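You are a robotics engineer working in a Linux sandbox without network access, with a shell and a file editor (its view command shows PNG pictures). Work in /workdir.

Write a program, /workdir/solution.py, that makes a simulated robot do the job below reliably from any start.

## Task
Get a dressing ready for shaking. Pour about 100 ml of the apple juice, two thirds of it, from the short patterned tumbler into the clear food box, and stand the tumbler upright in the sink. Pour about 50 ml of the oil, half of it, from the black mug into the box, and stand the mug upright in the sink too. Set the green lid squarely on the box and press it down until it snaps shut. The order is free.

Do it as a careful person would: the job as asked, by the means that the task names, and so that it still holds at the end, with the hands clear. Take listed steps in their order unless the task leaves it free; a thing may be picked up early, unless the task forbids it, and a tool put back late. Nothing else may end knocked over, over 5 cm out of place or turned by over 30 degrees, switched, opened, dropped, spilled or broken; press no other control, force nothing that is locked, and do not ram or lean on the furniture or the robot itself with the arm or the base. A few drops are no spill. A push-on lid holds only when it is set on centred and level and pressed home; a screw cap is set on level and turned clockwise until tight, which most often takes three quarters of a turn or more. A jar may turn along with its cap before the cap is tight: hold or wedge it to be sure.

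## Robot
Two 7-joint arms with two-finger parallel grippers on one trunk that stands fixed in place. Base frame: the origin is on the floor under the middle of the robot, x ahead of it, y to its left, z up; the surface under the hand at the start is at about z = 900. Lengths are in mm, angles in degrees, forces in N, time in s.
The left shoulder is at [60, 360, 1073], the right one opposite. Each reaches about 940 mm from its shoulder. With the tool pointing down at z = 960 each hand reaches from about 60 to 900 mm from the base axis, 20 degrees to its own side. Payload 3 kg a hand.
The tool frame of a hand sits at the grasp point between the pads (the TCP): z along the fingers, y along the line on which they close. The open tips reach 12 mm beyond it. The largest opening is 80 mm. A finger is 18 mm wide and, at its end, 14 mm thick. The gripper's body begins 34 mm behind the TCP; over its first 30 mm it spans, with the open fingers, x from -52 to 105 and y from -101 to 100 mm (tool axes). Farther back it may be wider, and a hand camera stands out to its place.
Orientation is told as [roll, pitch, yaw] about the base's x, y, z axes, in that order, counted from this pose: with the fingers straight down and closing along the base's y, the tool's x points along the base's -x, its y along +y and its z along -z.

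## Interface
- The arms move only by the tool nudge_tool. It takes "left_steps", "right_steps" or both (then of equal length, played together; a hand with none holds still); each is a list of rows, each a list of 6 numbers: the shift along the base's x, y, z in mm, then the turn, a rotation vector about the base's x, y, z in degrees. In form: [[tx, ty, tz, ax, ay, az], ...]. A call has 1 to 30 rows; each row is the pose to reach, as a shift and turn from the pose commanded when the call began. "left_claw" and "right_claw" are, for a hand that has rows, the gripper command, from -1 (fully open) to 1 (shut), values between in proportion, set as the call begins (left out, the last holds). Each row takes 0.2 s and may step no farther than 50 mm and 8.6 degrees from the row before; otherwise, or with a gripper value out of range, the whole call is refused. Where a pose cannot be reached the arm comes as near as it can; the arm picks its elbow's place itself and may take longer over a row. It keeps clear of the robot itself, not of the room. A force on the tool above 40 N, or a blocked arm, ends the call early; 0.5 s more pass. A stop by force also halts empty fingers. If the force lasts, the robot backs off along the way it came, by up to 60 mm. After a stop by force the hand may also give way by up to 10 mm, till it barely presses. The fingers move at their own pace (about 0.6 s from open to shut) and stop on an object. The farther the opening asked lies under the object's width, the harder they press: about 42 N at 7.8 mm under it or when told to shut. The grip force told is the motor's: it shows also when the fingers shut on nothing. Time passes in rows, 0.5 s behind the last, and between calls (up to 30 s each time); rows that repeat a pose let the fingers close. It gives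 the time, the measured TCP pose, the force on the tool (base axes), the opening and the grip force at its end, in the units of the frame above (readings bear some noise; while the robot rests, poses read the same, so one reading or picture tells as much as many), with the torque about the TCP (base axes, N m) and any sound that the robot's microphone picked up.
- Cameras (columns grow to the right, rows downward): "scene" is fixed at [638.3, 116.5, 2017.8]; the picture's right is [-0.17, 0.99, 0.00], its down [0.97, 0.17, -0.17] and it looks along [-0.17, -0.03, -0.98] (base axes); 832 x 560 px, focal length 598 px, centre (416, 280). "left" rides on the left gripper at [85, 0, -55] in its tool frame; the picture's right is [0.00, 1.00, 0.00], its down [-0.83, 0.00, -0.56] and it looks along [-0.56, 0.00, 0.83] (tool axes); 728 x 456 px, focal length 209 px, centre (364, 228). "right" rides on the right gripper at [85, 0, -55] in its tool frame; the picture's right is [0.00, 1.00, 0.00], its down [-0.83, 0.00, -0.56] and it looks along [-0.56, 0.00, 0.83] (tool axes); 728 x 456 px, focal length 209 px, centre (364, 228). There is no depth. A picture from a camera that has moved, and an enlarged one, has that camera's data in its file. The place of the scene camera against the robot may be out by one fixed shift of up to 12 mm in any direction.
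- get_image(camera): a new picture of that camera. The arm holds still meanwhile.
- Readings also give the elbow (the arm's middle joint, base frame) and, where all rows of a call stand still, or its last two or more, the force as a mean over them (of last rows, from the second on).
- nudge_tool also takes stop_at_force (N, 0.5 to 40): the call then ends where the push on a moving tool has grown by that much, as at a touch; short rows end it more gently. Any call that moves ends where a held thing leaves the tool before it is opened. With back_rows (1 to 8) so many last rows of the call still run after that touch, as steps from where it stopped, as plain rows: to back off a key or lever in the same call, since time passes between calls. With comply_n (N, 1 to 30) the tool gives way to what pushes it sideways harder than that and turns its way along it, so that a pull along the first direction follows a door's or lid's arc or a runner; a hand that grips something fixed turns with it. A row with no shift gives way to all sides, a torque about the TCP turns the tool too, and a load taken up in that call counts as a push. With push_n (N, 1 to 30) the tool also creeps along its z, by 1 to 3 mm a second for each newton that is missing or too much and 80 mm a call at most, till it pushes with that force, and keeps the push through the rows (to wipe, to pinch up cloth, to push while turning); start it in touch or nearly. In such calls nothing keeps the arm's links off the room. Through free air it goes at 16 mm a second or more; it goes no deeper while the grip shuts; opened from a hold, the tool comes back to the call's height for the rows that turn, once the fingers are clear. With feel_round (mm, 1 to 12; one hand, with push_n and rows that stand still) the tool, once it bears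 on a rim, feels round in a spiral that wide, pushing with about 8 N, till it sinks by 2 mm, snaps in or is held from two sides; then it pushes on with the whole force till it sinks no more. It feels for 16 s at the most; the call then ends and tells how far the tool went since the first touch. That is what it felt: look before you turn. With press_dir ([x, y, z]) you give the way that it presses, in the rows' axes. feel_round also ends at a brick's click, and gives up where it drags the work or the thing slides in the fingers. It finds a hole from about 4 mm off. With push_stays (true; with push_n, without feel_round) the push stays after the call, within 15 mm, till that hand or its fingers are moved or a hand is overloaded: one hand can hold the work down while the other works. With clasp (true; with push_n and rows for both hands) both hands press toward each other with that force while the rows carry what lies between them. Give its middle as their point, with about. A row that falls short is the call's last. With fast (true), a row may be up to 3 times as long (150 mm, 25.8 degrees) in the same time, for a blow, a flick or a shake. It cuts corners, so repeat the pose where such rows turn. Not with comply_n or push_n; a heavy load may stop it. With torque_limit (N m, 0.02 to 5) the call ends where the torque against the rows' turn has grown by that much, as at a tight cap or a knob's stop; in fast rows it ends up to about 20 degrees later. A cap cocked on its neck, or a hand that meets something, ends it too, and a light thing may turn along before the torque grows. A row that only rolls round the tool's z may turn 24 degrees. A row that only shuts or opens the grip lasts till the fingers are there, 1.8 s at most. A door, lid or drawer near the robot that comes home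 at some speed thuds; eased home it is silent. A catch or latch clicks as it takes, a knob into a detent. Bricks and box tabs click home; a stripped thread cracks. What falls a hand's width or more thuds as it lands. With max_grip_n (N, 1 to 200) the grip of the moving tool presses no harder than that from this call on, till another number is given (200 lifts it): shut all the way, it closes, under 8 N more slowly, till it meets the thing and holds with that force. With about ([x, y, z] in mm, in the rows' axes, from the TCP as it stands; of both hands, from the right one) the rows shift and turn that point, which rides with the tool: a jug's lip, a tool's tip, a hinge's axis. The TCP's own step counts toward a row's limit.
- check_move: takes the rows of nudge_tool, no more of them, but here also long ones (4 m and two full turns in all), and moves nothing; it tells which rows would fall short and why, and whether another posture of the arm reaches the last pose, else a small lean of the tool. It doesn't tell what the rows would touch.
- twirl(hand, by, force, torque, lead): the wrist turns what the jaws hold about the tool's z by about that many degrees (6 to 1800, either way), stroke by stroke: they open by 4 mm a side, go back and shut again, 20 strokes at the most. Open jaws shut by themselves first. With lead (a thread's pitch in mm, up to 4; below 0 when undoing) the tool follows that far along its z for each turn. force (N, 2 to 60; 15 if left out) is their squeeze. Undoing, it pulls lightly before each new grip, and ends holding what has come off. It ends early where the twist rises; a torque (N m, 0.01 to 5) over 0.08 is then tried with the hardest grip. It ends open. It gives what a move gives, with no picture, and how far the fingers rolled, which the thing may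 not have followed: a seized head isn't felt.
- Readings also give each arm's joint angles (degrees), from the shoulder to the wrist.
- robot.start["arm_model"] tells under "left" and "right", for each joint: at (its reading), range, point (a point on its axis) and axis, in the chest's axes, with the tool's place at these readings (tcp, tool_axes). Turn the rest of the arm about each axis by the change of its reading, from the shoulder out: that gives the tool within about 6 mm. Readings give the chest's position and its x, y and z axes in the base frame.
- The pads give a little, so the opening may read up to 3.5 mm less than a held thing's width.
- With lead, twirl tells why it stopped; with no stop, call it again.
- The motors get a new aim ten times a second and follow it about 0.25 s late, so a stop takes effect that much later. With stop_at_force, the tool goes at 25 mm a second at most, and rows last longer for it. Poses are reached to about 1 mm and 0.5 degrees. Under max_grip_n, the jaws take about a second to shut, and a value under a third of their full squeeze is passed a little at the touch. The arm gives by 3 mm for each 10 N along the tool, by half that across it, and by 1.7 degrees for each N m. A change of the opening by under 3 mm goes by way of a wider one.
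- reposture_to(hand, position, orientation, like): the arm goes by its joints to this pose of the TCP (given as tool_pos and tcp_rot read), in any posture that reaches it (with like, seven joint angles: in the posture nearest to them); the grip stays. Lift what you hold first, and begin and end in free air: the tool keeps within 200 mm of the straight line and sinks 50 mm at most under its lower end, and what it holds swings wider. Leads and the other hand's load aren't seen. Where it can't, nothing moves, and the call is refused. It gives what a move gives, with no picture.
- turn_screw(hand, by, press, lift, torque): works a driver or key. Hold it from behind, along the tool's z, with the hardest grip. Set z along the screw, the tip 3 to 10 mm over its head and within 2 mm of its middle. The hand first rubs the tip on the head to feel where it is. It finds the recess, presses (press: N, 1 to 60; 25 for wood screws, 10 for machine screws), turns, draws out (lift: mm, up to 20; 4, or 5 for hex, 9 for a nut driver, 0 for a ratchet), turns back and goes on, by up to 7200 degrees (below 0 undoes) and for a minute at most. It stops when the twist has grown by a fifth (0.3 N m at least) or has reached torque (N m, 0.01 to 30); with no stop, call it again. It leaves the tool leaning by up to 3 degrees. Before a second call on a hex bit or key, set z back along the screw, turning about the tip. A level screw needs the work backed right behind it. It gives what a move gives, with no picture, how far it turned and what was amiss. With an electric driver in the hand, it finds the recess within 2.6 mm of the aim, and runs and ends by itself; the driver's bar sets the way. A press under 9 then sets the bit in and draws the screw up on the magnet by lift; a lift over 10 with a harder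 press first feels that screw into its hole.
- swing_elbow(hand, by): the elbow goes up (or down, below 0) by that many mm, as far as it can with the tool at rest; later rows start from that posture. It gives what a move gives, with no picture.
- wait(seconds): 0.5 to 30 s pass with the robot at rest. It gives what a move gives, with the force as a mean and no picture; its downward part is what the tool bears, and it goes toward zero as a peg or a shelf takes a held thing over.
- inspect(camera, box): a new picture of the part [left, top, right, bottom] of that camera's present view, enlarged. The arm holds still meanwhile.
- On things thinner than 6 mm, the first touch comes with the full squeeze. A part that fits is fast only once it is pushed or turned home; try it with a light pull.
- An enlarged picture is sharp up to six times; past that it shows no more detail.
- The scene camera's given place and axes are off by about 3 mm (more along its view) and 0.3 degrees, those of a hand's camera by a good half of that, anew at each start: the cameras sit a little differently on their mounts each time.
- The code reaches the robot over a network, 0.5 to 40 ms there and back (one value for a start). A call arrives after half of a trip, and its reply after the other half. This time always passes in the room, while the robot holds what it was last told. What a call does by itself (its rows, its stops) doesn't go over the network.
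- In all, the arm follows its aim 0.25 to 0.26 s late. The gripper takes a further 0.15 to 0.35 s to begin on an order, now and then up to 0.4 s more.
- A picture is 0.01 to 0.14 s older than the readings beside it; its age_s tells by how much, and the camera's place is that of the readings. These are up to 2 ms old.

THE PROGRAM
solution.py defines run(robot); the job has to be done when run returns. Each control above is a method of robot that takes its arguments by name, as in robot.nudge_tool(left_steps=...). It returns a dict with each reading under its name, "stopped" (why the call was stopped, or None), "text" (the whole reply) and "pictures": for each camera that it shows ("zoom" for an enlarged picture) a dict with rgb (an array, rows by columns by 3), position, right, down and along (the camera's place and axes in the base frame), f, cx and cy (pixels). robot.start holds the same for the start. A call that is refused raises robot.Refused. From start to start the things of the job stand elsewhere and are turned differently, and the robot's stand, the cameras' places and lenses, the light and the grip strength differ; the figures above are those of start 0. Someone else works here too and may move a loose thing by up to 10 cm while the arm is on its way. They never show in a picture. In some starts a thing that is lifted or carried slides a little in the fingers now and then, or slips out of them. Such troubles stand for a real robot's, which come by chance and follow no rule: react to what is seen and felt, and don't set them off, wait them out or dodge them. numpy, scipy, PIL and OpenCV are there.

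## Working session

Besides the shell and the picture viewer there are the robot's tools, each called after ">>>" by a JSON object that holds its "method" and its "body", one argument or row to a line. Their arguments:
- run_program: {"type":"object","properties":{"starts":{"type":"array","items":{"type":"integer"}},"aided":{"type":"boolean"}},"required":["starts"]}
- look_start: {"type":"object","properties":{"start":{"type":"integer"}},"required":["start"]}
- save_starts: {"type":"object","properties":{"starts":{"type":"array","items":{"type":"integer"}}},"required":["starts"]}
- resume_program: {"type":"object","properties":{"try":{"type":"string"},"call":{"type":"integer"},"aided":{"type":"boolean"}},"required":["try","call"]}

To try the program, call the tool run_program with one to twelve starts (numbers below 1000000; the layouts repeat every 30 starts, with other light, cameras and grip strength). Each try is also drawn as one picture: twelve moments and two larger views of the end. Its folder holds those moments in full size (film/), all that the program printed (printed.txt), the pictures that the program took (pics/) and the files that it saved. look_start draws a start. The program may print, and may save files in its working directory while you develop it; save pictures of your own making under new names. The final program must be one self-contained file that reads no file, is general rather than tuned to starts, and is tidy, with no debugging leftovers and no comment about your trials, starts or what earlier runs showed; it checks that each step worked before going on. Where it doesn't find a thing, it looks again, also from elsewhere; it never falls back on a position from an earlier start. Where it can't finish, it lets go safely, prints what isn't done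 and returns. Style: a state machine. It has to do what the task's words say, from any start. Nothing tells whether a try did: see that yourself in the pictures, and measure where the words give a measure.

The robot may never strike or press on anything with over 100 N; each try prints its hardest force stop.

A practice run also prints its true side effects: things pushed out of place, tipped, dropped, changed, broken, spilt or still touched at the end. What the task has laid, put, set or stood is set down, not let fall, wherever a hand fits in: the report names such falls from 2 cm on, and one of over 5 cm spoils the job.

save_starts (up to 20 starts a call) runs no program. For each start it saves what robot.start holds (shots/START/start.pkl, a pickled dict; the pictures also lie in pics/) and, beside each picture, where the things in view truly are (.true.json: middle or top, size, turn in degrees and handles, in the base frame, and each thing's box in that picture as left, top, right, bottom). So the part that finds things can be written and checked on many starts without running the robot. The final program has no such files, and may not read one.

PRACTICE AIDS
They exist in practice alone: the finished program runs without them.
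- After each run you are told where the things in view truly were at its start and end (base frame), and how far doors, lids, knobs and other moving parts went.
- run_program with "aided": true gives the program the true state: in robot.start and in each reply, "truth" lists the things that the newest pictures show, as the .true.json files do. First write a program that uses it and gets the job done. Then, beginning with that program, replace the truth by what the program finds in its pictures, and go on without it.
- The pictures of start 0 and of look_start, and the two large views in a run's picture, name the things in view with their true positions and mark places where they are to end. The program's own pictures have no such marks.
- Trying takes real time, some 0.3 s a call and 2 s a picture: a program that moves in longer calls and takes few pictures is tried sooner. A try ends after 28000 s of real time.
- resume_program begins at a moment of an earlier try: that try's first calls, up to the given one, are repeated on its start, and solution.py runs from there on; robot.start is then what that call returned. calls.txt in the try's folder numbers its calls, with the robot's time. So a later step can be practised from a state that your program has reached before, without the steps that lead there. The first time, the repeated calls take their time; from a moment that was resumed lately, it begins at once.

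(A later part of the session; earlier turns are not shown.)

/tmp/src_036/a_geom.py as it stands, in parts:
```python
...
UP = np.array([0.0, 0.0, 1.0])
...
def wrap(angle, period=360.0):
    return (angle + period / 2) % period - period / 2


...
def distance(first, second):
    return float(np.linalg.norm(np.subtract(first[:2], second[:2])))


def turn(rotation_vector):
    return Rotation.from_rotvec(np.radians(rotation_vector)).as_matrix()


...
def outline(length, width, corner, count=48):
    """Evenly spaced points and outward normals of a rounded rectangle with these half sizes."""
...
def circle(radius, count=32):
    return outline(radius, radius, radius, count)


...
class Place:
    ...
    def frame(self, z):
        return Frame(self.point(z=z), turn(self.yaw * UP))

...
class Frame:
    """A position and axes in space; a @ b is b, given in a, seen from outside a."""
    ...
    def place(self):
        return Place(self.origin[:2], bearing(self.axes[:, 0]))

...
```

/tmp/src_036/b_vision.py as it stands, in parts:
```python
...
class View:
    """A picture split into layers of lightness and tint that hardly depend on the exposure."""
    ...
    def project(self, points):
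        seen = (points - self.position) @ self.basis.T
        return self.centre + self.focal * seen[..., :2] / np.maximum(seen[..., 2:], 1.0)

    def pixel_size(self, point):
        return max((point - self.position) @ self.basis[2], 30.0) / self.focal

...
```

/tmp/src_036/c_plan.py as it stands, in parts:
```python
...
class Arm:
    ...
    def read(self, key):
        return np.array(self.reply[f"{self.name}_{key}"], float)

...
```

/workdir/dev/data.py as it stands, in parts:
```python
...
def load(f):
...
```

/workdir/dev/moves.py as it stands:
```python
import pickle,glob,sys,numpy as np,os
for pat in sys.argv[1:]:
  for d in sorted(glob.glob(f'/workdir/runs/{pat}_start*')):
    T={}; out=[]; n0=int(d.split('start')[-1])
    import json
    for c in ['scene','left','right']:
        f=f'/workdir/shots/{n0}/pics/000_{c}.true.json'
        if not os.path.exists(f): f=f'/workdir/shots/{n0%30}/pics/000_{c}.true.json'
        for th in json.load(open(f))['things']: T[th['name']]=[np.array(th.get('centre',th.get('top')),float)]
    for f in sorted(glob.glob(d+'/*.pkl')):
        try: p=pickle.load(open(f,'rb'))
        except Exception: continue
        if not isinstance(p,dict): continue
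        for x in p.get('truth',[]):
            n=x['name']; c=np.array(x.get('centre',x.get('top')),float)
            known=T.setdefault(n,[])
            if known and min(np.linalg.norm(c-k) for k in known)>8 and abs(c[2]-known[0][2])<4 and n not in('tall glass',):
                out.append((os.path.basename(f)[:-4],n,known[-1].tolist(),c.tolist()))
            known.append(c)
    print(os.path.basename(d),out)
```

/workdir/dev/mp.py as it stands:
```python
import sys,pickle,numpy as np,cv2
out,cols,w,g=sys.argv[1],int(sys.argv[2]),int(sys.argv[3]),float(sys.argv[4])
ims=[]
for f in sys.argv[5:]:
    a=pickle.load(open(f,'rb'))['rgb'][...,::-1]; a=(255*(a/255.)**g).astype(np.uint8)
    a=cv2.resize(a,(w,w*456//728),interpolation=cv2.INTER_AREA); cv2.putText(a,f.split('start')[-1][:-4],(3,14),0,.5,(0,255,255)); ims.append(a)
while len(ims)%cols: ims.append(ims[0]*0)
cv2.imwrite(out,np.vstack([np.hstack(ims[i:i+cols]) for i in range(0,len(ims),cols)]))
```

```bash
cd /workdir; sed -n '/== take_lid/,$p' runs/036_start33/log.txt | cut -c1-190 | head -48; ls runs/036_start33/*.pkl | tail -22 | tr '\n' ' '; python dev/mp.py /tmp/m.png 3 480 0.8 runs/036_start33/{18,19,20,21,22,23,24,25,26}_*.pkl; python - <<'EOF'
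import pickle,glob,numpy as np
for f in sorted(glob.glob('/workdir/runs/036_start33/*.pkl'))[16:]:
    p=pickle.load(open(f,'rb')); l=[t for t in p['truth'] if t['name']=='lid']
    print(f[-18:], l and (l[0]['centre'],l[0].get('yaw'),l[0].get('tilt')), p['reply']['right_tool_pos'],p['reply']['time'])
EOF
python dev/moves.py 036 | grep -v '\[\]$'; grep -h CHECK runs/036*/log.txt | awk '{print $(NF-6), $0}' | sed 's/.*score//' | tr '\n' ';'
```

```text
== take_lid 436.3
travel [ 450.  430. 1220.    0.    0.    0.] [38.1 55.5 88.3 88.3] [38.8 30.6 45.5 49.5] 1025.0
travel [ 548.5 -370.5 1089.2   -0.     0.    20. ] [280.6 246.8 140.6 140.6] [58.1 51.2 51.7 62.7] 1280.0
   seen 17 lid [ 490.7 -368.4] 90.0 score 0.63 900.0 err (array([0.7, 2.6, 0. ]), 3)
   seen 17 lid [ 490.6 -370.1] 90.5 score 0.97 2.04 err (array([0.6, 0.9, 0.5]), 3)
lidplan [-0.9 -1.5 -1.1 -1.4 -1.4 -3.2 -1.5 -3.2] (LidPinch(side=1, sense=1), Place(xy=array([ 426.5, -179.1]), yaw=np.float64(37.5))) [143.4 106.5 108.5 146.1 154.2 175.2 140.6  93.8] [21.9
travel [ 447.7 -371.3  989.4   90.4   -4.    -2.7] [140.6 140.2 110.6  75. ] [62.7 37.5 20.  17.2] 1089.25
   seen 18 lid [ 490.4 -367. ] 88.0 score 0.64 stands err (array([ 0.4,  4. , -2. ]), 3)
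lid touch 0.02
lid width 10.6 LidPinch(side=1, sense=1)
== lay_lid 454.5
lidplan [-0.7 -1.4] (LidPinch(side=1, sense=1), Place(xy=array([ 426.5, -179.1]), yaw=np.float64(37.5))) [114.7 111.1 114.7 146.  154.2 174.9 140.6  93.8] [16.  15.4 16.  22.8 27.8 23.1 25.4
travel [ 487.7 -217.8 1046.    37.5    0.     0. ] [33.3 65.  60.3 60.3] [15.8 20.6 27.  35.1] 1025.0
   seen 19 box [ 430.1 -177.6] 38.1 score 0.42 900.0 err [3.1 0.4 0.1]
   seen 19 lid [ 516.2 -248.7] 36.76 score 0.94 0.7 err (array([ 2.2,  2.3, -1.2]), 1)
  NOTE t 459.6 [] stopped in row 6 (right hand): the held thing left the tool; the commanded pose is now the [ 435.3 -168.  1046.3]
== recover_lid 459.6
== take_lid 464.2
travel [ 488.2 -137.5 1089.2   30.    -0.    20. ] [126.  120.6 115.4 115.4] [35.4 36.9 49.4 61.4] 1100.0
   seen 22 lid [ 489.7 -237.7] 46.5 score 0.31 900.0 err (array([  8.7, -14.7,   0.5]), 45)
   seen 22 lid [ 535.3 -216.8] 6.5 score 0.2 900.0 err (array([ 54.3,   6.2, -39.5]), 45)
travel [ 543.5 -337.9 1089.2   30.    -0.    20. ] [115.4 115.4 123.9 137. ] [61.4 58.7 58.6 59.9] 1089.25
   seen 23 lid [ 466.3 -254.7] 132.0 score 0.33 900.0 err (array([-14.7, -31.7,  86. ]), 45)
   seen 23 lid [ 423.4 -245.4] 50.0 score 0.29 900.0 err (array([-57.6, -22.4,   4. ]), 45)
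travel [ 398.2 -137.5 1089.2   30.    -0.    20. ] [137.  115.6 115.4 115.4] [59.9 50.3 46.4 46.4] 1089.25
   seen 24 lid [ 469.2 -288.5] 50.0 score 0.17 900.0 err (array([-11.8, -65.5,   4. ]), 45)
   seen 24 lid [ 470.  -213.2] 48.5 score 0.16 900.0 err (array([-11. ,   9.8,   2.5]), 45)
travel [ 453.5 -337.9 1089.2   30.    -0.    20. ] [115.4 115.4 115.4 137.7] [46.4 42.7 42.4 43. ] 1089.25
   seen 25 lid [ 425.1 -267.2] 49.0 score 0.27 900.0 err (array([-55.9, -44.2,   3. ]), 45)
   seen 25 lid [ 479.2 -260.7] 145.5 score 0.25 900.0 err (array([ -1.8, -37.7, -80.5]), 45)
travel [ 488.2   -7.5 1089.2   30.    -0.    20. ] [137.7 115.4 115.4 118.6] [43.  44.  54.5 54.5] 1089.25
   seen 26 lid [ 481.2 -163. ] 127.5 score 0.11 900.0 err (array([ 0.2, 60. , 81.5]), 45)
   seen 26 lid [ 527.9 -161.5] 40.0 score 0.08 900.0 err (array([46.9, 61.5, -6. ]), 45)
travel [ 543.5 -207.9 1089.2   30.    -0.    20. ] [118.6 118.  115.9 119.3] [54.4 55.4 61.4 63.9] 1089.25
   seen 27 lid [ 474.  -218.1] 45.5 score 0.58 900.0 err (array([-7. ,  4.9, -0.5]), 45)
   seen 27 lid [ 472.9 -218.5] 45.83 score 0.65 0.36 err (array([-8.1,  4.5, -0.2]), 45)
lidplan [-0.4 -1.3 -1.1 -1.4 -0.2 -2.  -6.1 -6.1] (LidPinch(side=-1, sense=1), Place(xy=array([ 430.1, -177.6]), yaw=np.float64(38.099999999999994))) [125.7  68.7  69.8 134.6 163.7 131.4 120
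travel [ 503.2 -249.1  989.4   45.9    4.    -2.7] [119.3  89.3  62.1  34.8] [63.9 48.7 34.4 31.9] 1089.25
   seen 28 lid [ 475.1 -211. ] 47.5 score 0.52 stands err (array([-5.9, 12. ,  1.5]), 45)
== recover_lid 483.3
== take_lid 488.6
travel [ 526.9 -187.6 1089.2   30.    -0.    20. ] [132.8 123.  115.6 115.6] [41.8 42.8 53.1 64.4] 1100.0
   seen 31 lid [ 473.1 -230.9] 45.5 score 0.5 900.0 err (array([-7.9, -8.9, -0.5]), 45)
   seen 31 lid [ 476.6 -228. ] 51.89 score 0.39 -31.89 err (array([-4.4, -6. ,  5.9]), 45)
== recover_lid 490.7
== take_lid 496.1
travel [ 526.  -200.4 1089.2   30.    -0.    20. ] [160.5 138.2 116.1 116.1] [61.3 61.6 63.3 63.3] 1134.25
   seen 34 lid [ 473.4 -228. ] 45.5 score 0.5 900.0 err (array([-7.6, -6. , -0.5]), 45)
runs/036_start33/18_take_lid.pkl runs/036_start33/19_lay_lid.pkl runs/036_start33/20_lay_lid.pkl runs/036_start33/21_lay_lid.pkl runs/036_start33/22_take_lid.pkl runs/036_start33/23_take_lid.pkl runs/036_start33/24_take_lid.pkl runs/036_start33/25_take_lid.pkl runs/036_start33/26_take_lid.pkl runs/036_start33/27_take_lid.pkl runs/036_start33/28_take_lid.pkl runs/036_start33/29_take_lid.pkl runs/036_start33/30_take_lid.pkl runs/036_start33/31_take_lid.pkl runs/036_start33/32_take_lid.pkl runs/036_start33/33_take_lid.pkl runs/036_start33/34_take_lid.pkl runs/036_start33/35_take_lid.pkl runs/036_start33/36_take_lid.pkl runs/036_start33/37_take_lid.pkl runs/036_start33/38_take_lid.pkl runs/036_start33/39_take_lid.pkl 33/17_take_lid.pkl ([490.0, -371.0, 913.0], -90.0, 3) [550.1, -372.3, 1089.2] 441.6
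33/18_take_lid.pkl ([490.0, -371.0, 913.0], -90.0, 3) [448.6, -369.9, 990.3] 445.8
t33/19_lay_lid.pkl ([514.0, -251.0, 1030.0], -142.0, 1) [488.3, -216.7, 1046.9] 457.5
t33/20_lay_lid.pkl ([481.0, -222.0, 940.0], -134.0, 45) [331.1, -639.5, 1280.8] 438.7
t33/21_lay_lid.pkl ([481.0, -222.0, 940.0], -134.0, 45) [435.3, -168.0, 1046.3] 459.6
33/22_take_lid.pkl ([481.0, -223.0, 940.0], -134.0, 45) [489.6, -139.2, 1090.9] 466.1
33/23_take_lid.pkl ([481.0, -223.0, 940.0], -134.0, 45) [547.1, -338.6, 1089.4] 468.3
33/24_take_lid.pkl ([481.0, -223.0, 940.0], -134.0, 45) [397.6, -138.8, 1088.8] 470.8
33/25_take_lid.pkl ([481.0, -223.0, 940.0], -134.0, 45) [456.2, -339.6, 1089.4] 473.0
33/26_take_lid.pkl ([481.0, -223.0, 940.0], -134.0, 45) [489.8, -7.4, 1087.7] 475.9
33/27_take_lid.pkl ([481.0, -223.0, 940.0], -134.0, 45) [545.5, -209.9, 1090.0] 478.1
33/28_take_lid.pkl ([481.0, -223.0, 940.0], -134.0, 45) [504.3, -249.8, 988.4] 480.6
33/29_take_lid.pkl ([481.0, -223.0, 940.0], -134.0, 45) [331.1, -639.5, 1280.8] 438.7
33/30_take_lid.pkl ([481.0, -223.0, 940.0], -134.0, 45) [505.5, -250.3, 949.7] 483.3
33/31_take_lid.pkl ([481.0, -222.0, 941.0], -134.0, 45) [527.9, -186.8, 1088.2] 490.7
33/32_take_lid.pkl ([481.0, -222.0, 941.0], -134.0, 45) [331.1, -639.5, 1280.8] 438.7
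33/33_take_lid.pkl ([481.0, -222.0, 941.0], -134.0, 45) [527.9, -186.8, 1088.2] 490.7
33/34_take_lid.pkl ([481.0, -222.0, 941.0], -134.0, 45) [525.7, -200.1, 1088.2] 497.6
33/35_take_lid.pkl ([481.0, -222.0, 941.0], -134.0, 45) [331.1, -639.5, 1280.8] 438.7
33/36_take_lid.pkl ([481.0, -222.0, 941.0], -134.0, 45) [525.7, -200.1, 1088.2] 497.6
33/37_take_lid.pkl ([481.0, -222.0, 941.0], -134.0, 45) [524.7, -198.1, 1086.1] 503.8
33/38_take_lid.pkl ([481.0, -222.0, 941.0], -134.0, 45) [331.1, -639.5, 1280.8] 438.7
33/39_take_lid.pkl ([481.0, -222.0, 941.0], -134.0, 45) [524.7, -198.1, 1086.1] 503.8
036_start41 [('08_aim', 'patterned tumbler', [702.0, 109.0, 946.0], [745.0, 82.0, 946.0])]
 0.24 CHECK err [ 5.6  3.3 -9.9]; 0.18 CHECK err [27. 92. -3.]; 0.26 CHECK err [1.4 0.3 0.4]; 0.17 CHECK err [-40.   84.8  -3.8]; 0.29 CHECK err [ 3.9 -0.1 -0.1]; 0.17 CHECK err [120.9  99.   -8.5]; 0.41 CHECK err [-0.1  0.5  0.5]; 0.27 CHECK err [ 0.8  1.4 -0.1]; 0.4 CHECK err [ 0.1 -1.9  0.4]; 0.26 CHECK err [-0.5  1.3  1. ]; 0.37 CHECK err [0.7 0.7 0.7]; 0.21 CHECK err [-106.5  -72.2   51.1]; 0.39 CHECK err [-0.8  2.7  0. ]; 0.19 CHECK err [120.6 -62.5  60.6]; 0.19 CHECK err [-97.1 106.   70.5]; 0.27 CHECK err [ 2.7  0.5 -0.9]; 0.18 CHECK err [ 72.6 130.6 -63. ]; 0.34 CHECK err [-0.6  0.7  0.6]; 0.35 CHECK err [0.6 0.1 0. ]; 0.24 CHECK err [ -1.2 -10.5   9.9]; 0.17 CHECK err [ 88.7 -47.5 -68.4]; 0.25 CHECK err [0.9 2.5 0.4]; 0.16 CHECK err [  -3.3 -126.4  -57.8];
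```

View /tmp/m.png

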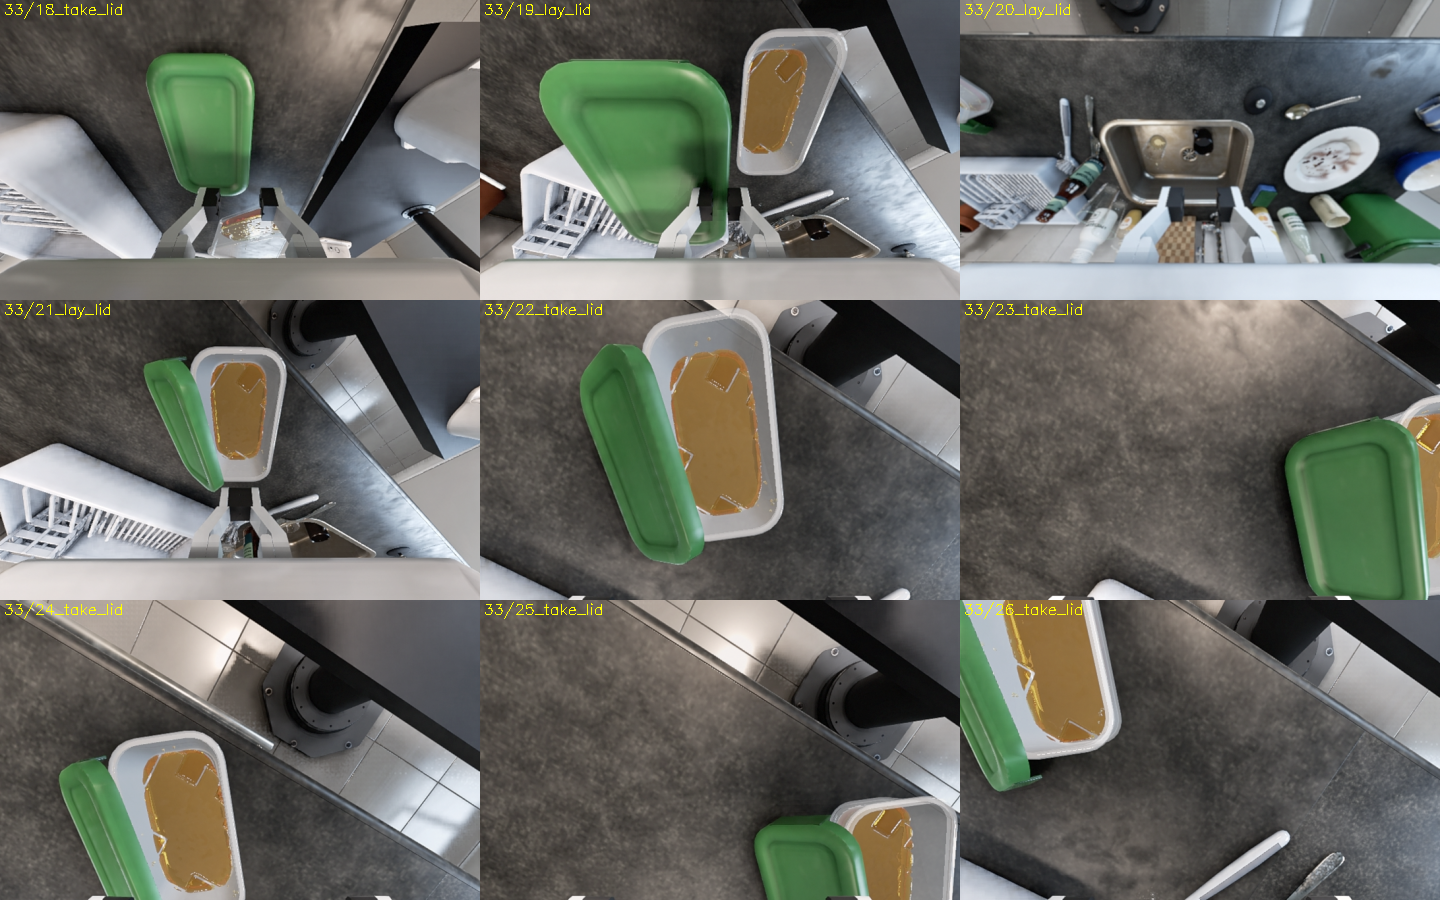

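```bash
cd /workdir; python - <<'EOF'
import pickle,glob,numpy as np
for d,a,b in (('036_start33',21,40),('031_start14',3,20),('034_start14',0,30),('030_start14',17,35)):
  for f in sorted(glob.glob(f'/workdir/runs/{d}/*.pkl'))[a:b]:
    p=pickle.load(open(f,'rb')); l=[t for t in p['truth'] if t['name']=='lid']
    if p['f']>300: print(f[-28:], l and (l[0]['centre'],l[0].get('yaw'),l[0].get('tilt'),l[0].get('size')), np.round(p['position']), p['rgb'].shape)
EOF
python dev/mp.py /tmp/m.png 2 720 0.7 runs/036_start33/27_*.pkl runs/031_start14/07_*.pkl runs/034_start14/01_*.pkl runs/034_start14/20_*.pkl
```

```text
/036_start33/22_take_lid.pkl ([481.0, -223.0, 940.0], -134.0, 45, [170.0, 98.0, 17.0]) [ 436. -169. 1171.] (456, 728, 3)
/036_start33/23_take_lid.pkl ([481.0, -223.0, 940.0], -134.0, 45, [170.0, 98.0, 17.0]) [ 494. -369. 1170.] (456, 728, 3)
/036_start33/24_take_lid.pkl ([481.0, -223.0, 940.0], -134.0, 45, [170.0, 98.0, 17.0]) [ 344. -169. 1169.] (456, 728, 3)
/036_start33/25_take_lid.pkl ([481.0, -223.0, 940.0], -134.0, 45, [170.0, 98.0, 17.0]) [ 402. -370. 1170.] (456, 728, 3)
/036_start33/26_take_lid.pkl ([481.0, -223.0, 940.0], -134.0, 45, [170.0, 98.0, 17.0]) [ 436.  -37. 1168.] (456, 728, 3)
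/036_start33/27_take_lid.pkl ([481.0, -223.0, 940.0], -134.0, 45, [170.0, 98.0, 17.0]) [ 492. -240. 1170.] (456, 728, 3)
/036_start33/31_take_lid.pkl ([481.0, -222.0, 941.0], -134.0, 45, [170.0, 98.0, 17.0]) [ 474. -217. 1168.] (456, 728, 3)
/036_start33/34_take_lid.pkl ([481.0, -222.0, 941.0], -134.0, 45, [170.0, 98.0, 17.0]) [ 472. -230. 1168.] (456, 728, 3)
/036_start33/37_take_lid.pkl ([481.0, -222.0, 941.0], -134.0, 45, [170.0, 98.0, 17.0]) [ 471. -228. 1167.] (456, 728, 3)
/031_start14/05_take_lid.pkl ([504.0, -85.0, 955.0], 2.0, 146, [170.0, 98.0, 17.0]) [ 434. -340. 1169.] (456, 728, 3)
/031_start14/06_take_lid.pkl ([504.0, -85.0, 955.0], 2.0, 146, [170.0, 98.0, 17.0]) [ 470.  -72. 1170.] (456, 728, 3)
/031_start14/07_take_lid.pkl ([504.0, -85.0, 955.0], 2.0, 146, [170.0, 98.0, 17.0]) [ 544. -108. 1168.] (456, 728, 3)
/031_start14/08_take_lid.pkl ([504.0, -85.0, 955.0], 2.0, 146, [170.0, 98.0, 17.0]) [ 505.  -95. 1169.] (456, 728, 3)
/031_start14/11_take_lid.pkl ([504.0, -85.0, 955.0], 2.0, 146, [170.0, 98.0, 17.0]) [ 511.  -97. 1168.] (456, 728, 3)
/031_start14/14_take_lid.pkl ([504.0, -85.0, 955.0], 2.0, 146, [170.0, 98.0, 17.0]) [ 510.  -96. 1169.] (456, 728, 3)
/031_start14/17_take_lid.pkl ([504.0, -85.0, 955.0], 2.0, 146, [170.0, 98.0, 17.0]) [ 510.  -95. 1169.] (456, 728, 3)
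/034_start14/01_take_lid.pkl ([435.0, -336.0, 908.0], -99.0, 180, [170.0, 98.0, 17.0]) [ 430. -321. 1169.] (456, 728, 3)
/034_start14/06_take_lid.pkl ([435.0, -336.0, 908.0], -99.0, 180, [170.0, 98.0, 17.0]) [ 435. -336. 1168.] (456, 728, 3)
/034_start14/11_take_lid.pkl [] [ 435. -339. 1170.] (456, 728, 3)
/034_start14/24_take_lid.pkl ([439.0, -323.0, 913.0], -144.0, 3, [170.0, 98.0, 17.0]) [ 475. -339. 1169.] (456, 728, 3)
/034_start14/28_take_lid.pkl ([439.0, -323.0, 913.0], -144.0, 3, [170.0, 98.0, 17.0]) [ 437. -325. 1171.] (456, 728, 3)
/030_start14/19_take_lid.pkl ([435.0, -336.0, 908.0], -99.0, 180, [170.0, 98.0, 17.0]) [ 430. -322. 1169.] (456, 728, 3)
/030_start14/23_take_lid.pkl ([435.0, -336.0, 908.0], -99.0, 180, [170.0, 98.0, 17.0]) [ 433. -337. 1170.] (456, 728, 3)
/030_start14/27_take_lid.pkl ([435.0, -336.0, 908.0], -99.0, 180, [170.0, 98.0, 17.0]) [ 436. -340. 1171.] (456, 728, 3)
/030_start14/31_take_lid.pkl ([435.0, -336.0, 908.0], -99.0, 180, [170.0, 98.0, 17.0]) [ 436. -340. 1169.] (456, 728, 3)
```

View /tmp/m.png

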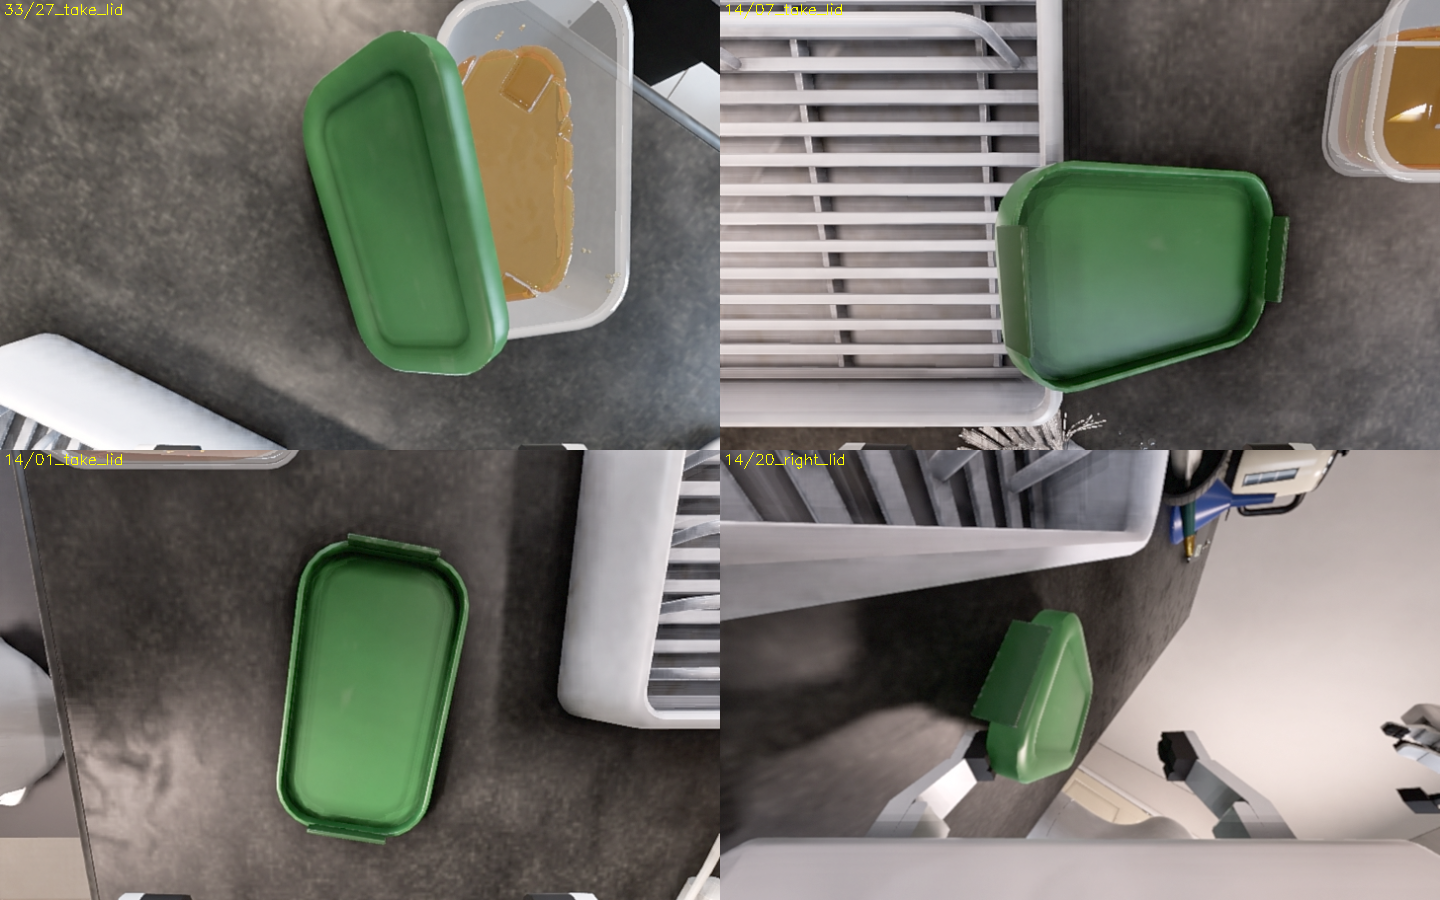

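```bash
cd /workdir; cat > /tmp/gl.py <<'EOF'
import pickle,glob,sys,time,itertools
src=''.join(open(f'/workdir/src/{f}.py').read() for f in ('a_geom','b_vision','c_plan')); exec(src)
np.set_printoptions(precision=1, suppress=True, linewidth=200)
def green_patch(view, near):
    green = cv2.GaussianBlur(view.layers["green"], (0, 0), 1.0)
    contours, _ = cv2.findContours(np.uint8(green > 0.13), cv2.RETR_EXTERNAL, cv2.CHAIN_APPROX_SIMPLE)
    size = view.pixel_size(near)
    patches = [cv2.convexHull(contour)[:, 0] for contour in contours if cv2.contourArea(contour) * size ** 2 > 3500]
    return min(patches, key=lambda patch: distance(patch.mean(0), view.project(near)), default=None)
def body(fx=88.0,fy=26.0,fz=-17.0):
    points, normals = outline(86.6, 49.8, 31, 60)
    rings=[np.c_[points - inset * normals, np.full(len(points), z)] for inset, z in ((0.0, -8.5), (0.2, 2.8), (4.4, 7.0))]
    return np.vstack(rings+[[(a*fx,b*fy,z) for a in(1,-1) for b in (1,-1) for z in (fz,0)]])
ways=circle(1,48)[1]
def setup(views,near):
    cases=[]
    for view in views:
        patch=green_patch(view,near)
        if patch is None: continue
        far=patch[np.argmax(patch@ways.T,0)]
        inside=np.all((far>2)&(far<2*view.centre-2),1)
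        cases.append((view,ways[inside],np.sum(far*ways,1)[inside],view.pixel_size(near)))
    return cases
def misses(cases,frame,B,grow=0):
    P=frame.points(B)
    return np.concatenate([((v.project(P)@w.T).max(0)-r)*s+grow for v,w,r,s in cases])
def fit(views,near,B):
    cases=setup(views,near); res=[]
    for yaw in (0,45,90,135):
      for flip in (0,180):
        for roll in (-35,35):
            g=Frame(near,turn(yaw*UP)@turn([flip+roll,0,0]))
            f=lambda c: g@Frame(c[:3],turn(c[3:6]))
            r=least_squares(lambda c: misses(cases,f(c),B),np.zeros(6),loss='soft_l1',max_nfev=40)
            res.append((r.cost/len(r.fun),flip,f(r.x),np.median(np.abs(r.fun))))
    res.sort(key=lambda r:r[0]); return res,cases
def load(d,ns):
    ps=[pickle.load(open(glob.glob(f'/workdir/runs/{d}/{n:02d}_*.pkl')[0],'rb')) for n in ns]
    t=[t for p in ps for t in p['truth'] if t['name']=='lid'][0]
    return [View(p) for p in ps],t
if __name__=='__main__':
  for d,ns in (('036_start33',(22,23,27)),('036_start33',(22,27)),('036_start33',(22,23,24,25,27)),('036_start33',(27,)),('031_start14',(6,7,8)),('034_start14',(1,6)),('034_start14',(24,28)),('036_start33',(17,))):
    views,t=load(d,ns); near=np.array(t['centre'],float)+(15,-20,0); near[2]=935
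    t0=time.time(); res,cases=fit(views,near,body())
    up=[r for r in res if r[2].axes[2,2]>0][0]; dn=[r for r in res if r[2].axes[2,2]<0][0]
    print(d,ns,'true tilt',t['tilt'],round(time.time()-t0,1),'s')
    for r in (up,dn): print('    cost %.3f med %.2f'%(r[0],r[3]),r[2].origin-t['centre'],'normal err %.1f'%((r[2].origin-t['centre'])@r[2].axes[:,2]),'tilt %.1f'%r[2].tilt,'yaw err %.1f'%wrap(r[2].place.yaw-t['yaw'],180))
EOF
python /tmp/gl.py
```

```text
036_start33 (22, 23, 27) true tilt 45 0.2 s
    cost 0.734 med 0.79 [ 3.   1.  -5.4] normal err -2.9 tilt 42.2 yaw err -0.2
    cost 1.627 med 1.79 [ -2.6   5.9 -15.9] normal err 15.7 tilt 137.2 yaw err -0.0
036_start33 (22, 27) true tilt 45 0.2 s
    cost 0.386 med 0.62 [ 3.   0.7 -4.8] normal err -2.4 tilt 42.5 yaw err -0.2
    cost 1.294 med 1.63 [ -2.3   5.1 -17.4] normal err 16.3 tilt 137.3 yaw err -0.5
036_start33 (22, 23, 24, 25, 27) true tilt 45 0.3 s
    cost 7.015 med 1.57 [ 3.4  0.9 -9.3] normal err -5.4 tilt 43.1 yaw err -1.0
    cost 7.650 med 2.76 [ -2.5   4.7 -19.7] normal err 17.5 tilt 135.2 yaw err -1.2
036_start33 (27,) true tilt 45 0.2 s
    cost 0.128 med 0.39 [ 2.3  1.3 -5.5] normal err -3.7 tilt 41.0 yaw err -0.1
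    cost 0.963 med 1.22 [ -3.1   6.1 -18.6] normal err 19.1 tilt 145.8 yaw err -0.2
031_start14 (6, 7, 8) true tilt 146 0.3 s
    cost 0.880 med 1.35 [-6.2 -1.8  4.8] normal err 7.4 tilt 33.9 yaw err -0.4
    cost 0.382 med 0.71 [-0.5 -2.2 -2.4] normal err 1.7 tilt 145.2 yaw err 0.4
034_start14 (1, 6) true tilt 180 0.3 s
    cost 0.323 med 0.54 [-0.1 -1.5  8.4] normal err 8.4 tilt 0.3 yaw err 0.5
    cost 0.495 med 0.97 [-0.5 -2.5 -3.2] normal err 3.0 tilt 176.4 yaw err 0.1
034_start14 (24, 28) true tilt 3 0.2 s
    cost 0.230 med 0.56 [-3.5 -4.9  4.1] normal err 5.0 tilt 10.3 yaw err -0.3
    cost 0.818 med 0.93 [-1.9 -4.8 -5.7] normal err 4.3 tilt 164.8 yaw err 0.4
036_start33 (17,) true tilt 3 0.2 s
    cost 0.272 med 0.52 [ 0.5 -2.8 -0.8] normal err -0.5 tilt 7.8 yaw err 0.1
    cost 1.020 med 1.24 [ 0.2 -3.8 -8.2] normal err 6.8 tilt 163.9 yaw err -1.0
```

```bash
cd /workdir; cat > /tmp/gl2.py <<'EOF'
exec(open('/tmp/gl.py').read().split("if __name__")[0])
sets=[('036_start33',(22,23,27,31)),('031_start14',(6,7,8)),('034_start14',(1,6)),('034_start14',(21,24,28)),('034_start14',(20,)),('036_start33',(21,))]
for s in (27,28,29,44,43,35,49,52):
    fs=sorted(glob.glob(f'/workdir/runs/036_start{s}/*_take_lid.pkl')); sets.append((f'036_start{s}',(int(fs[0].split('/')[-1][:2]),)))
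def body2(p):
    L,W,c,z1,ins,z2,fx,fy,fz,fx2,fz2,ftop,grow=p
    points, normals = outline(L, W, c, 60)
    rings=[np.c_[points - i * normals, np.full(len(points), z)] for i, z in ((0.0, -8.5), (0.2, z1), (ins, z2))]
    return np.vstack(rings+[[(a,b*fy,z) for a,zz in((fx,fz),(-fx2,fz2)) for b in (1,-1) for z in (zz,ftop)]])
p0=np.array([86.6,49.8,31,2.8,4.4,7,88,26,-17,88,-17,0,0])
data=[]
for d,ns in sets:
    views,t=load(d,ns); near=np.array(t['centre'],float); res,cases=fit(views,near,body())
    fr=[r for r in res if (r[2].axes[2,2]>0)==(t['tilt']<90)][0][2]
    if abs(wrap(fr.place.yaw-t['yaw']))>90: fr=fr@Frame(np.zeros(3),turn([0,0,180]))
    data.append((cases,Frame(near,fr.axes),t))
def allres(x,split=False):
    p=x[:13]; B=body2(p); out=[]
    for k,(cases,g,t) in enumerate(data):
        c=x[13+6*k:19+6*k]; fr=g@Frame(c[:3],turn(c[3:]))
        out.append(np.r_[misses(cases,fr,B,0),c[:3]/1.0,(fr.tilt-t['tilt'])*2])
    return out if split else np.r_[np.concatenate(out),0.2*(p-p0)]
r=least_squares(allres,np.r_[p0,np.zeros(6*len(data))],loss='soft_l1',max_nfev=40)
print(r.x[:13]); 
for (d,ns),o in zip(sets,allres(r.x,True)): print(d,ns,'rms %.2f'%np.sqrt(np.mean(o[:-4]**2)),o[-4:])
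B=body2(r.x[:13])
for d,ns in [('036_start33',(22,23,27)),('036_start33',(22,27)),('036_start33',(27,)),('036_start33',(22,))]+sets:
    views,t=load(d,ns); near=np.array(t['centre'],float)+(15,-20,0); near[2]=935
    res,cases=fit(views,near,B)
    up=[r for r in res if r[2].axes[2,2]>0][0]; dn=[r for r in res if r[2].axes[2,2]<0][0]
    if t['tilt']>90: up,dn=dn,up
    r=up; print(d,ns,'true tilt',t['tilt'],'cost %.3f other %.3f'%(r[0],dn[0]),r[2].origin-t['centre'],'normal err %.1f'%((r[2].origin-t['centre'])@r[2].axes[:,2]),'tilt %.1f'%r[2].tilt,'yaw err %.1f'%wrap(r[2].place.yaw-t['yaw'],180))
EOF
python /tmp/gl2.py
```

```text
[ 86.   49.9  30.7   6.1   3.4   9.3  86.4  24.4 -17.7  85.  -18.7  -0.2   0. ]
036_start33 (22, 23, 27, 31) rms 2.00 [-2.1  4.1 -4.1 -0.2]
031_start14 (6, 7, 8) rms 0.59 [-0.9  2.   1.1 -0.4]
034_start14 (1, 6) rms 0.88 [ 1.  -0.1 -0.3 -0.5]
034_start14 (21, 24, 28) rms 0.76 [1.7 1.8 0.2 1.4]
034_start14 (20,) rms 0.74 [ 2.1  0.4 -0.7 -0.6]
036_start33 (21,) rms 0.31 [-2.   0.2 -1.5 -0.2]
036_start27 (17,) rms 0.21 [ 2.   1.3 -0.9 -0.1]
036_start28 (17,) rms 0.19 [-1.7 -0.4  1.9  0.2]
036_start29 (17,) rms 0.17 [-1.6  1.4  0.8  0.1]
036_start44 (17,) rms 0.24 [-1.3  1.7  1.5  0.2]
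036_start43 (17,) rms 0.23 [-0.4 -0.5  2.8 -0. ]
036_start35 (17,) rms 0.24 [-1.6 -2.1  3.1  0.3]
036_start49 (17,) rms 0.24 [-0.7  1.  -3.7  0.5]
036_start52 (17,) rms 0.25 [-1.4 -0.1 -0.8  0.4]
036_start33 (22, 23, 27) true tilt 45 cost 0.584 other 1.350 [ 1.7  1.  -6.1] normal err -3.9 tilt 44.9 yaw err -0.1
036_start33 (22, 27) true tilt 45 cost 0.077 other 1.092 [ 1.7  1.1 -4.9] normal err -3.1 tilt 45.3 yaw err 0.0
036_start33 (27,) true tilt 45 cost 0.040 other 0.944 [ 1.7  1.4 -5. ] normal err -3.3 tilt 45.1 yaw err -0.1
036_start33 (22,) true tilt 45 cost 0.048 other 0.953 [ 1.6  0.4 -5.6] normal err -3.4 tilt 44.9 yaw err 0.2
036_start33 (22, 23, 27, 31) true tilt 45 cost 0.499 other 1.270 [ 1.5  1.2 -6. ] normal err -4.0 tilt 44.9 yaw err -0.1
031_start14 (6, 7, 8) true tilt 146 cost 0.160 other 0.823 [-0.1 -2.1 -1.5] normal err 1.2 tilt 145.8 yaw err 0.4
034_start14 (1, 6) true tilt 180 cost 0.254 other 0.574 [-0.3 -2.2  0.4] normal err -0.4 tilt 178.7 yaw err 0.4
034_start14 (21, 24, 28) true tilt 3 cost 0.214 other 0.890 [-0.5 -2.5  0.3] normal err 0.4 tilt 4.0 yaw err -0.2
034_start14 (20,) true tilt 18 cost 0.203 other 1.417 [-1.7 -1.5 -1.2] normal err -0.6 tilt 17.4 yaw err -0.3
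036_start33 (21,) true tilt 45 cost 0.032 other 0.779 [ 0.6  1.4 -1.8] normal err -1.7 tilt 44.8 yaw err 0.6
036_start27 (17,) true tilt 3 cost 0.015 other 0.531 [ 1.5 -2.  -1.2] normal err -1.1 tilt 2.9 yaw err 0.1
036_start28 (17,) true tilt 3 cost 0.012 other 0.592 [-0.5  1.3  2.3] normal err 2.3 tilt 3.4 yaw err 0.1
036_start29 (17,) true tilt 3 cost 0.011 other 0.602 [1.5 1.6 1.2] normal err 1.1 tilt 3.0 yaw err 0.2
036_start44 (17,) true tilt 3 cost 0.020 other 0.574 [1.7 0.8 2. ] normal err 1.9 tilt 3.6 yaw err 0.4
036_start43 (17,) true tilt 3 cost 0.018 other 0.577 [-0.6  0.2  3. ] normal err 3.0 tilt 3.0 yaw err 0.1
036_start35 (17,) true tilt 3 cost 0.015 other 0.578 [-2.4  0.8  3.6] normal err 3.6 tilt 4.3 yaw err 0.1
036_start49 (17,) true tilt 3 cost 0.018 other 0.572 [ 1.1  0.7 -3.5] normal err -3.5 tilt 4.4 yaw err 0.3
036_start52 (17,) true tilt 3 cost 0.023 other 0.548 [-0.2  1.2 -0.6] normal err -0.6 tilt 3.9 yaw err 0.2
```

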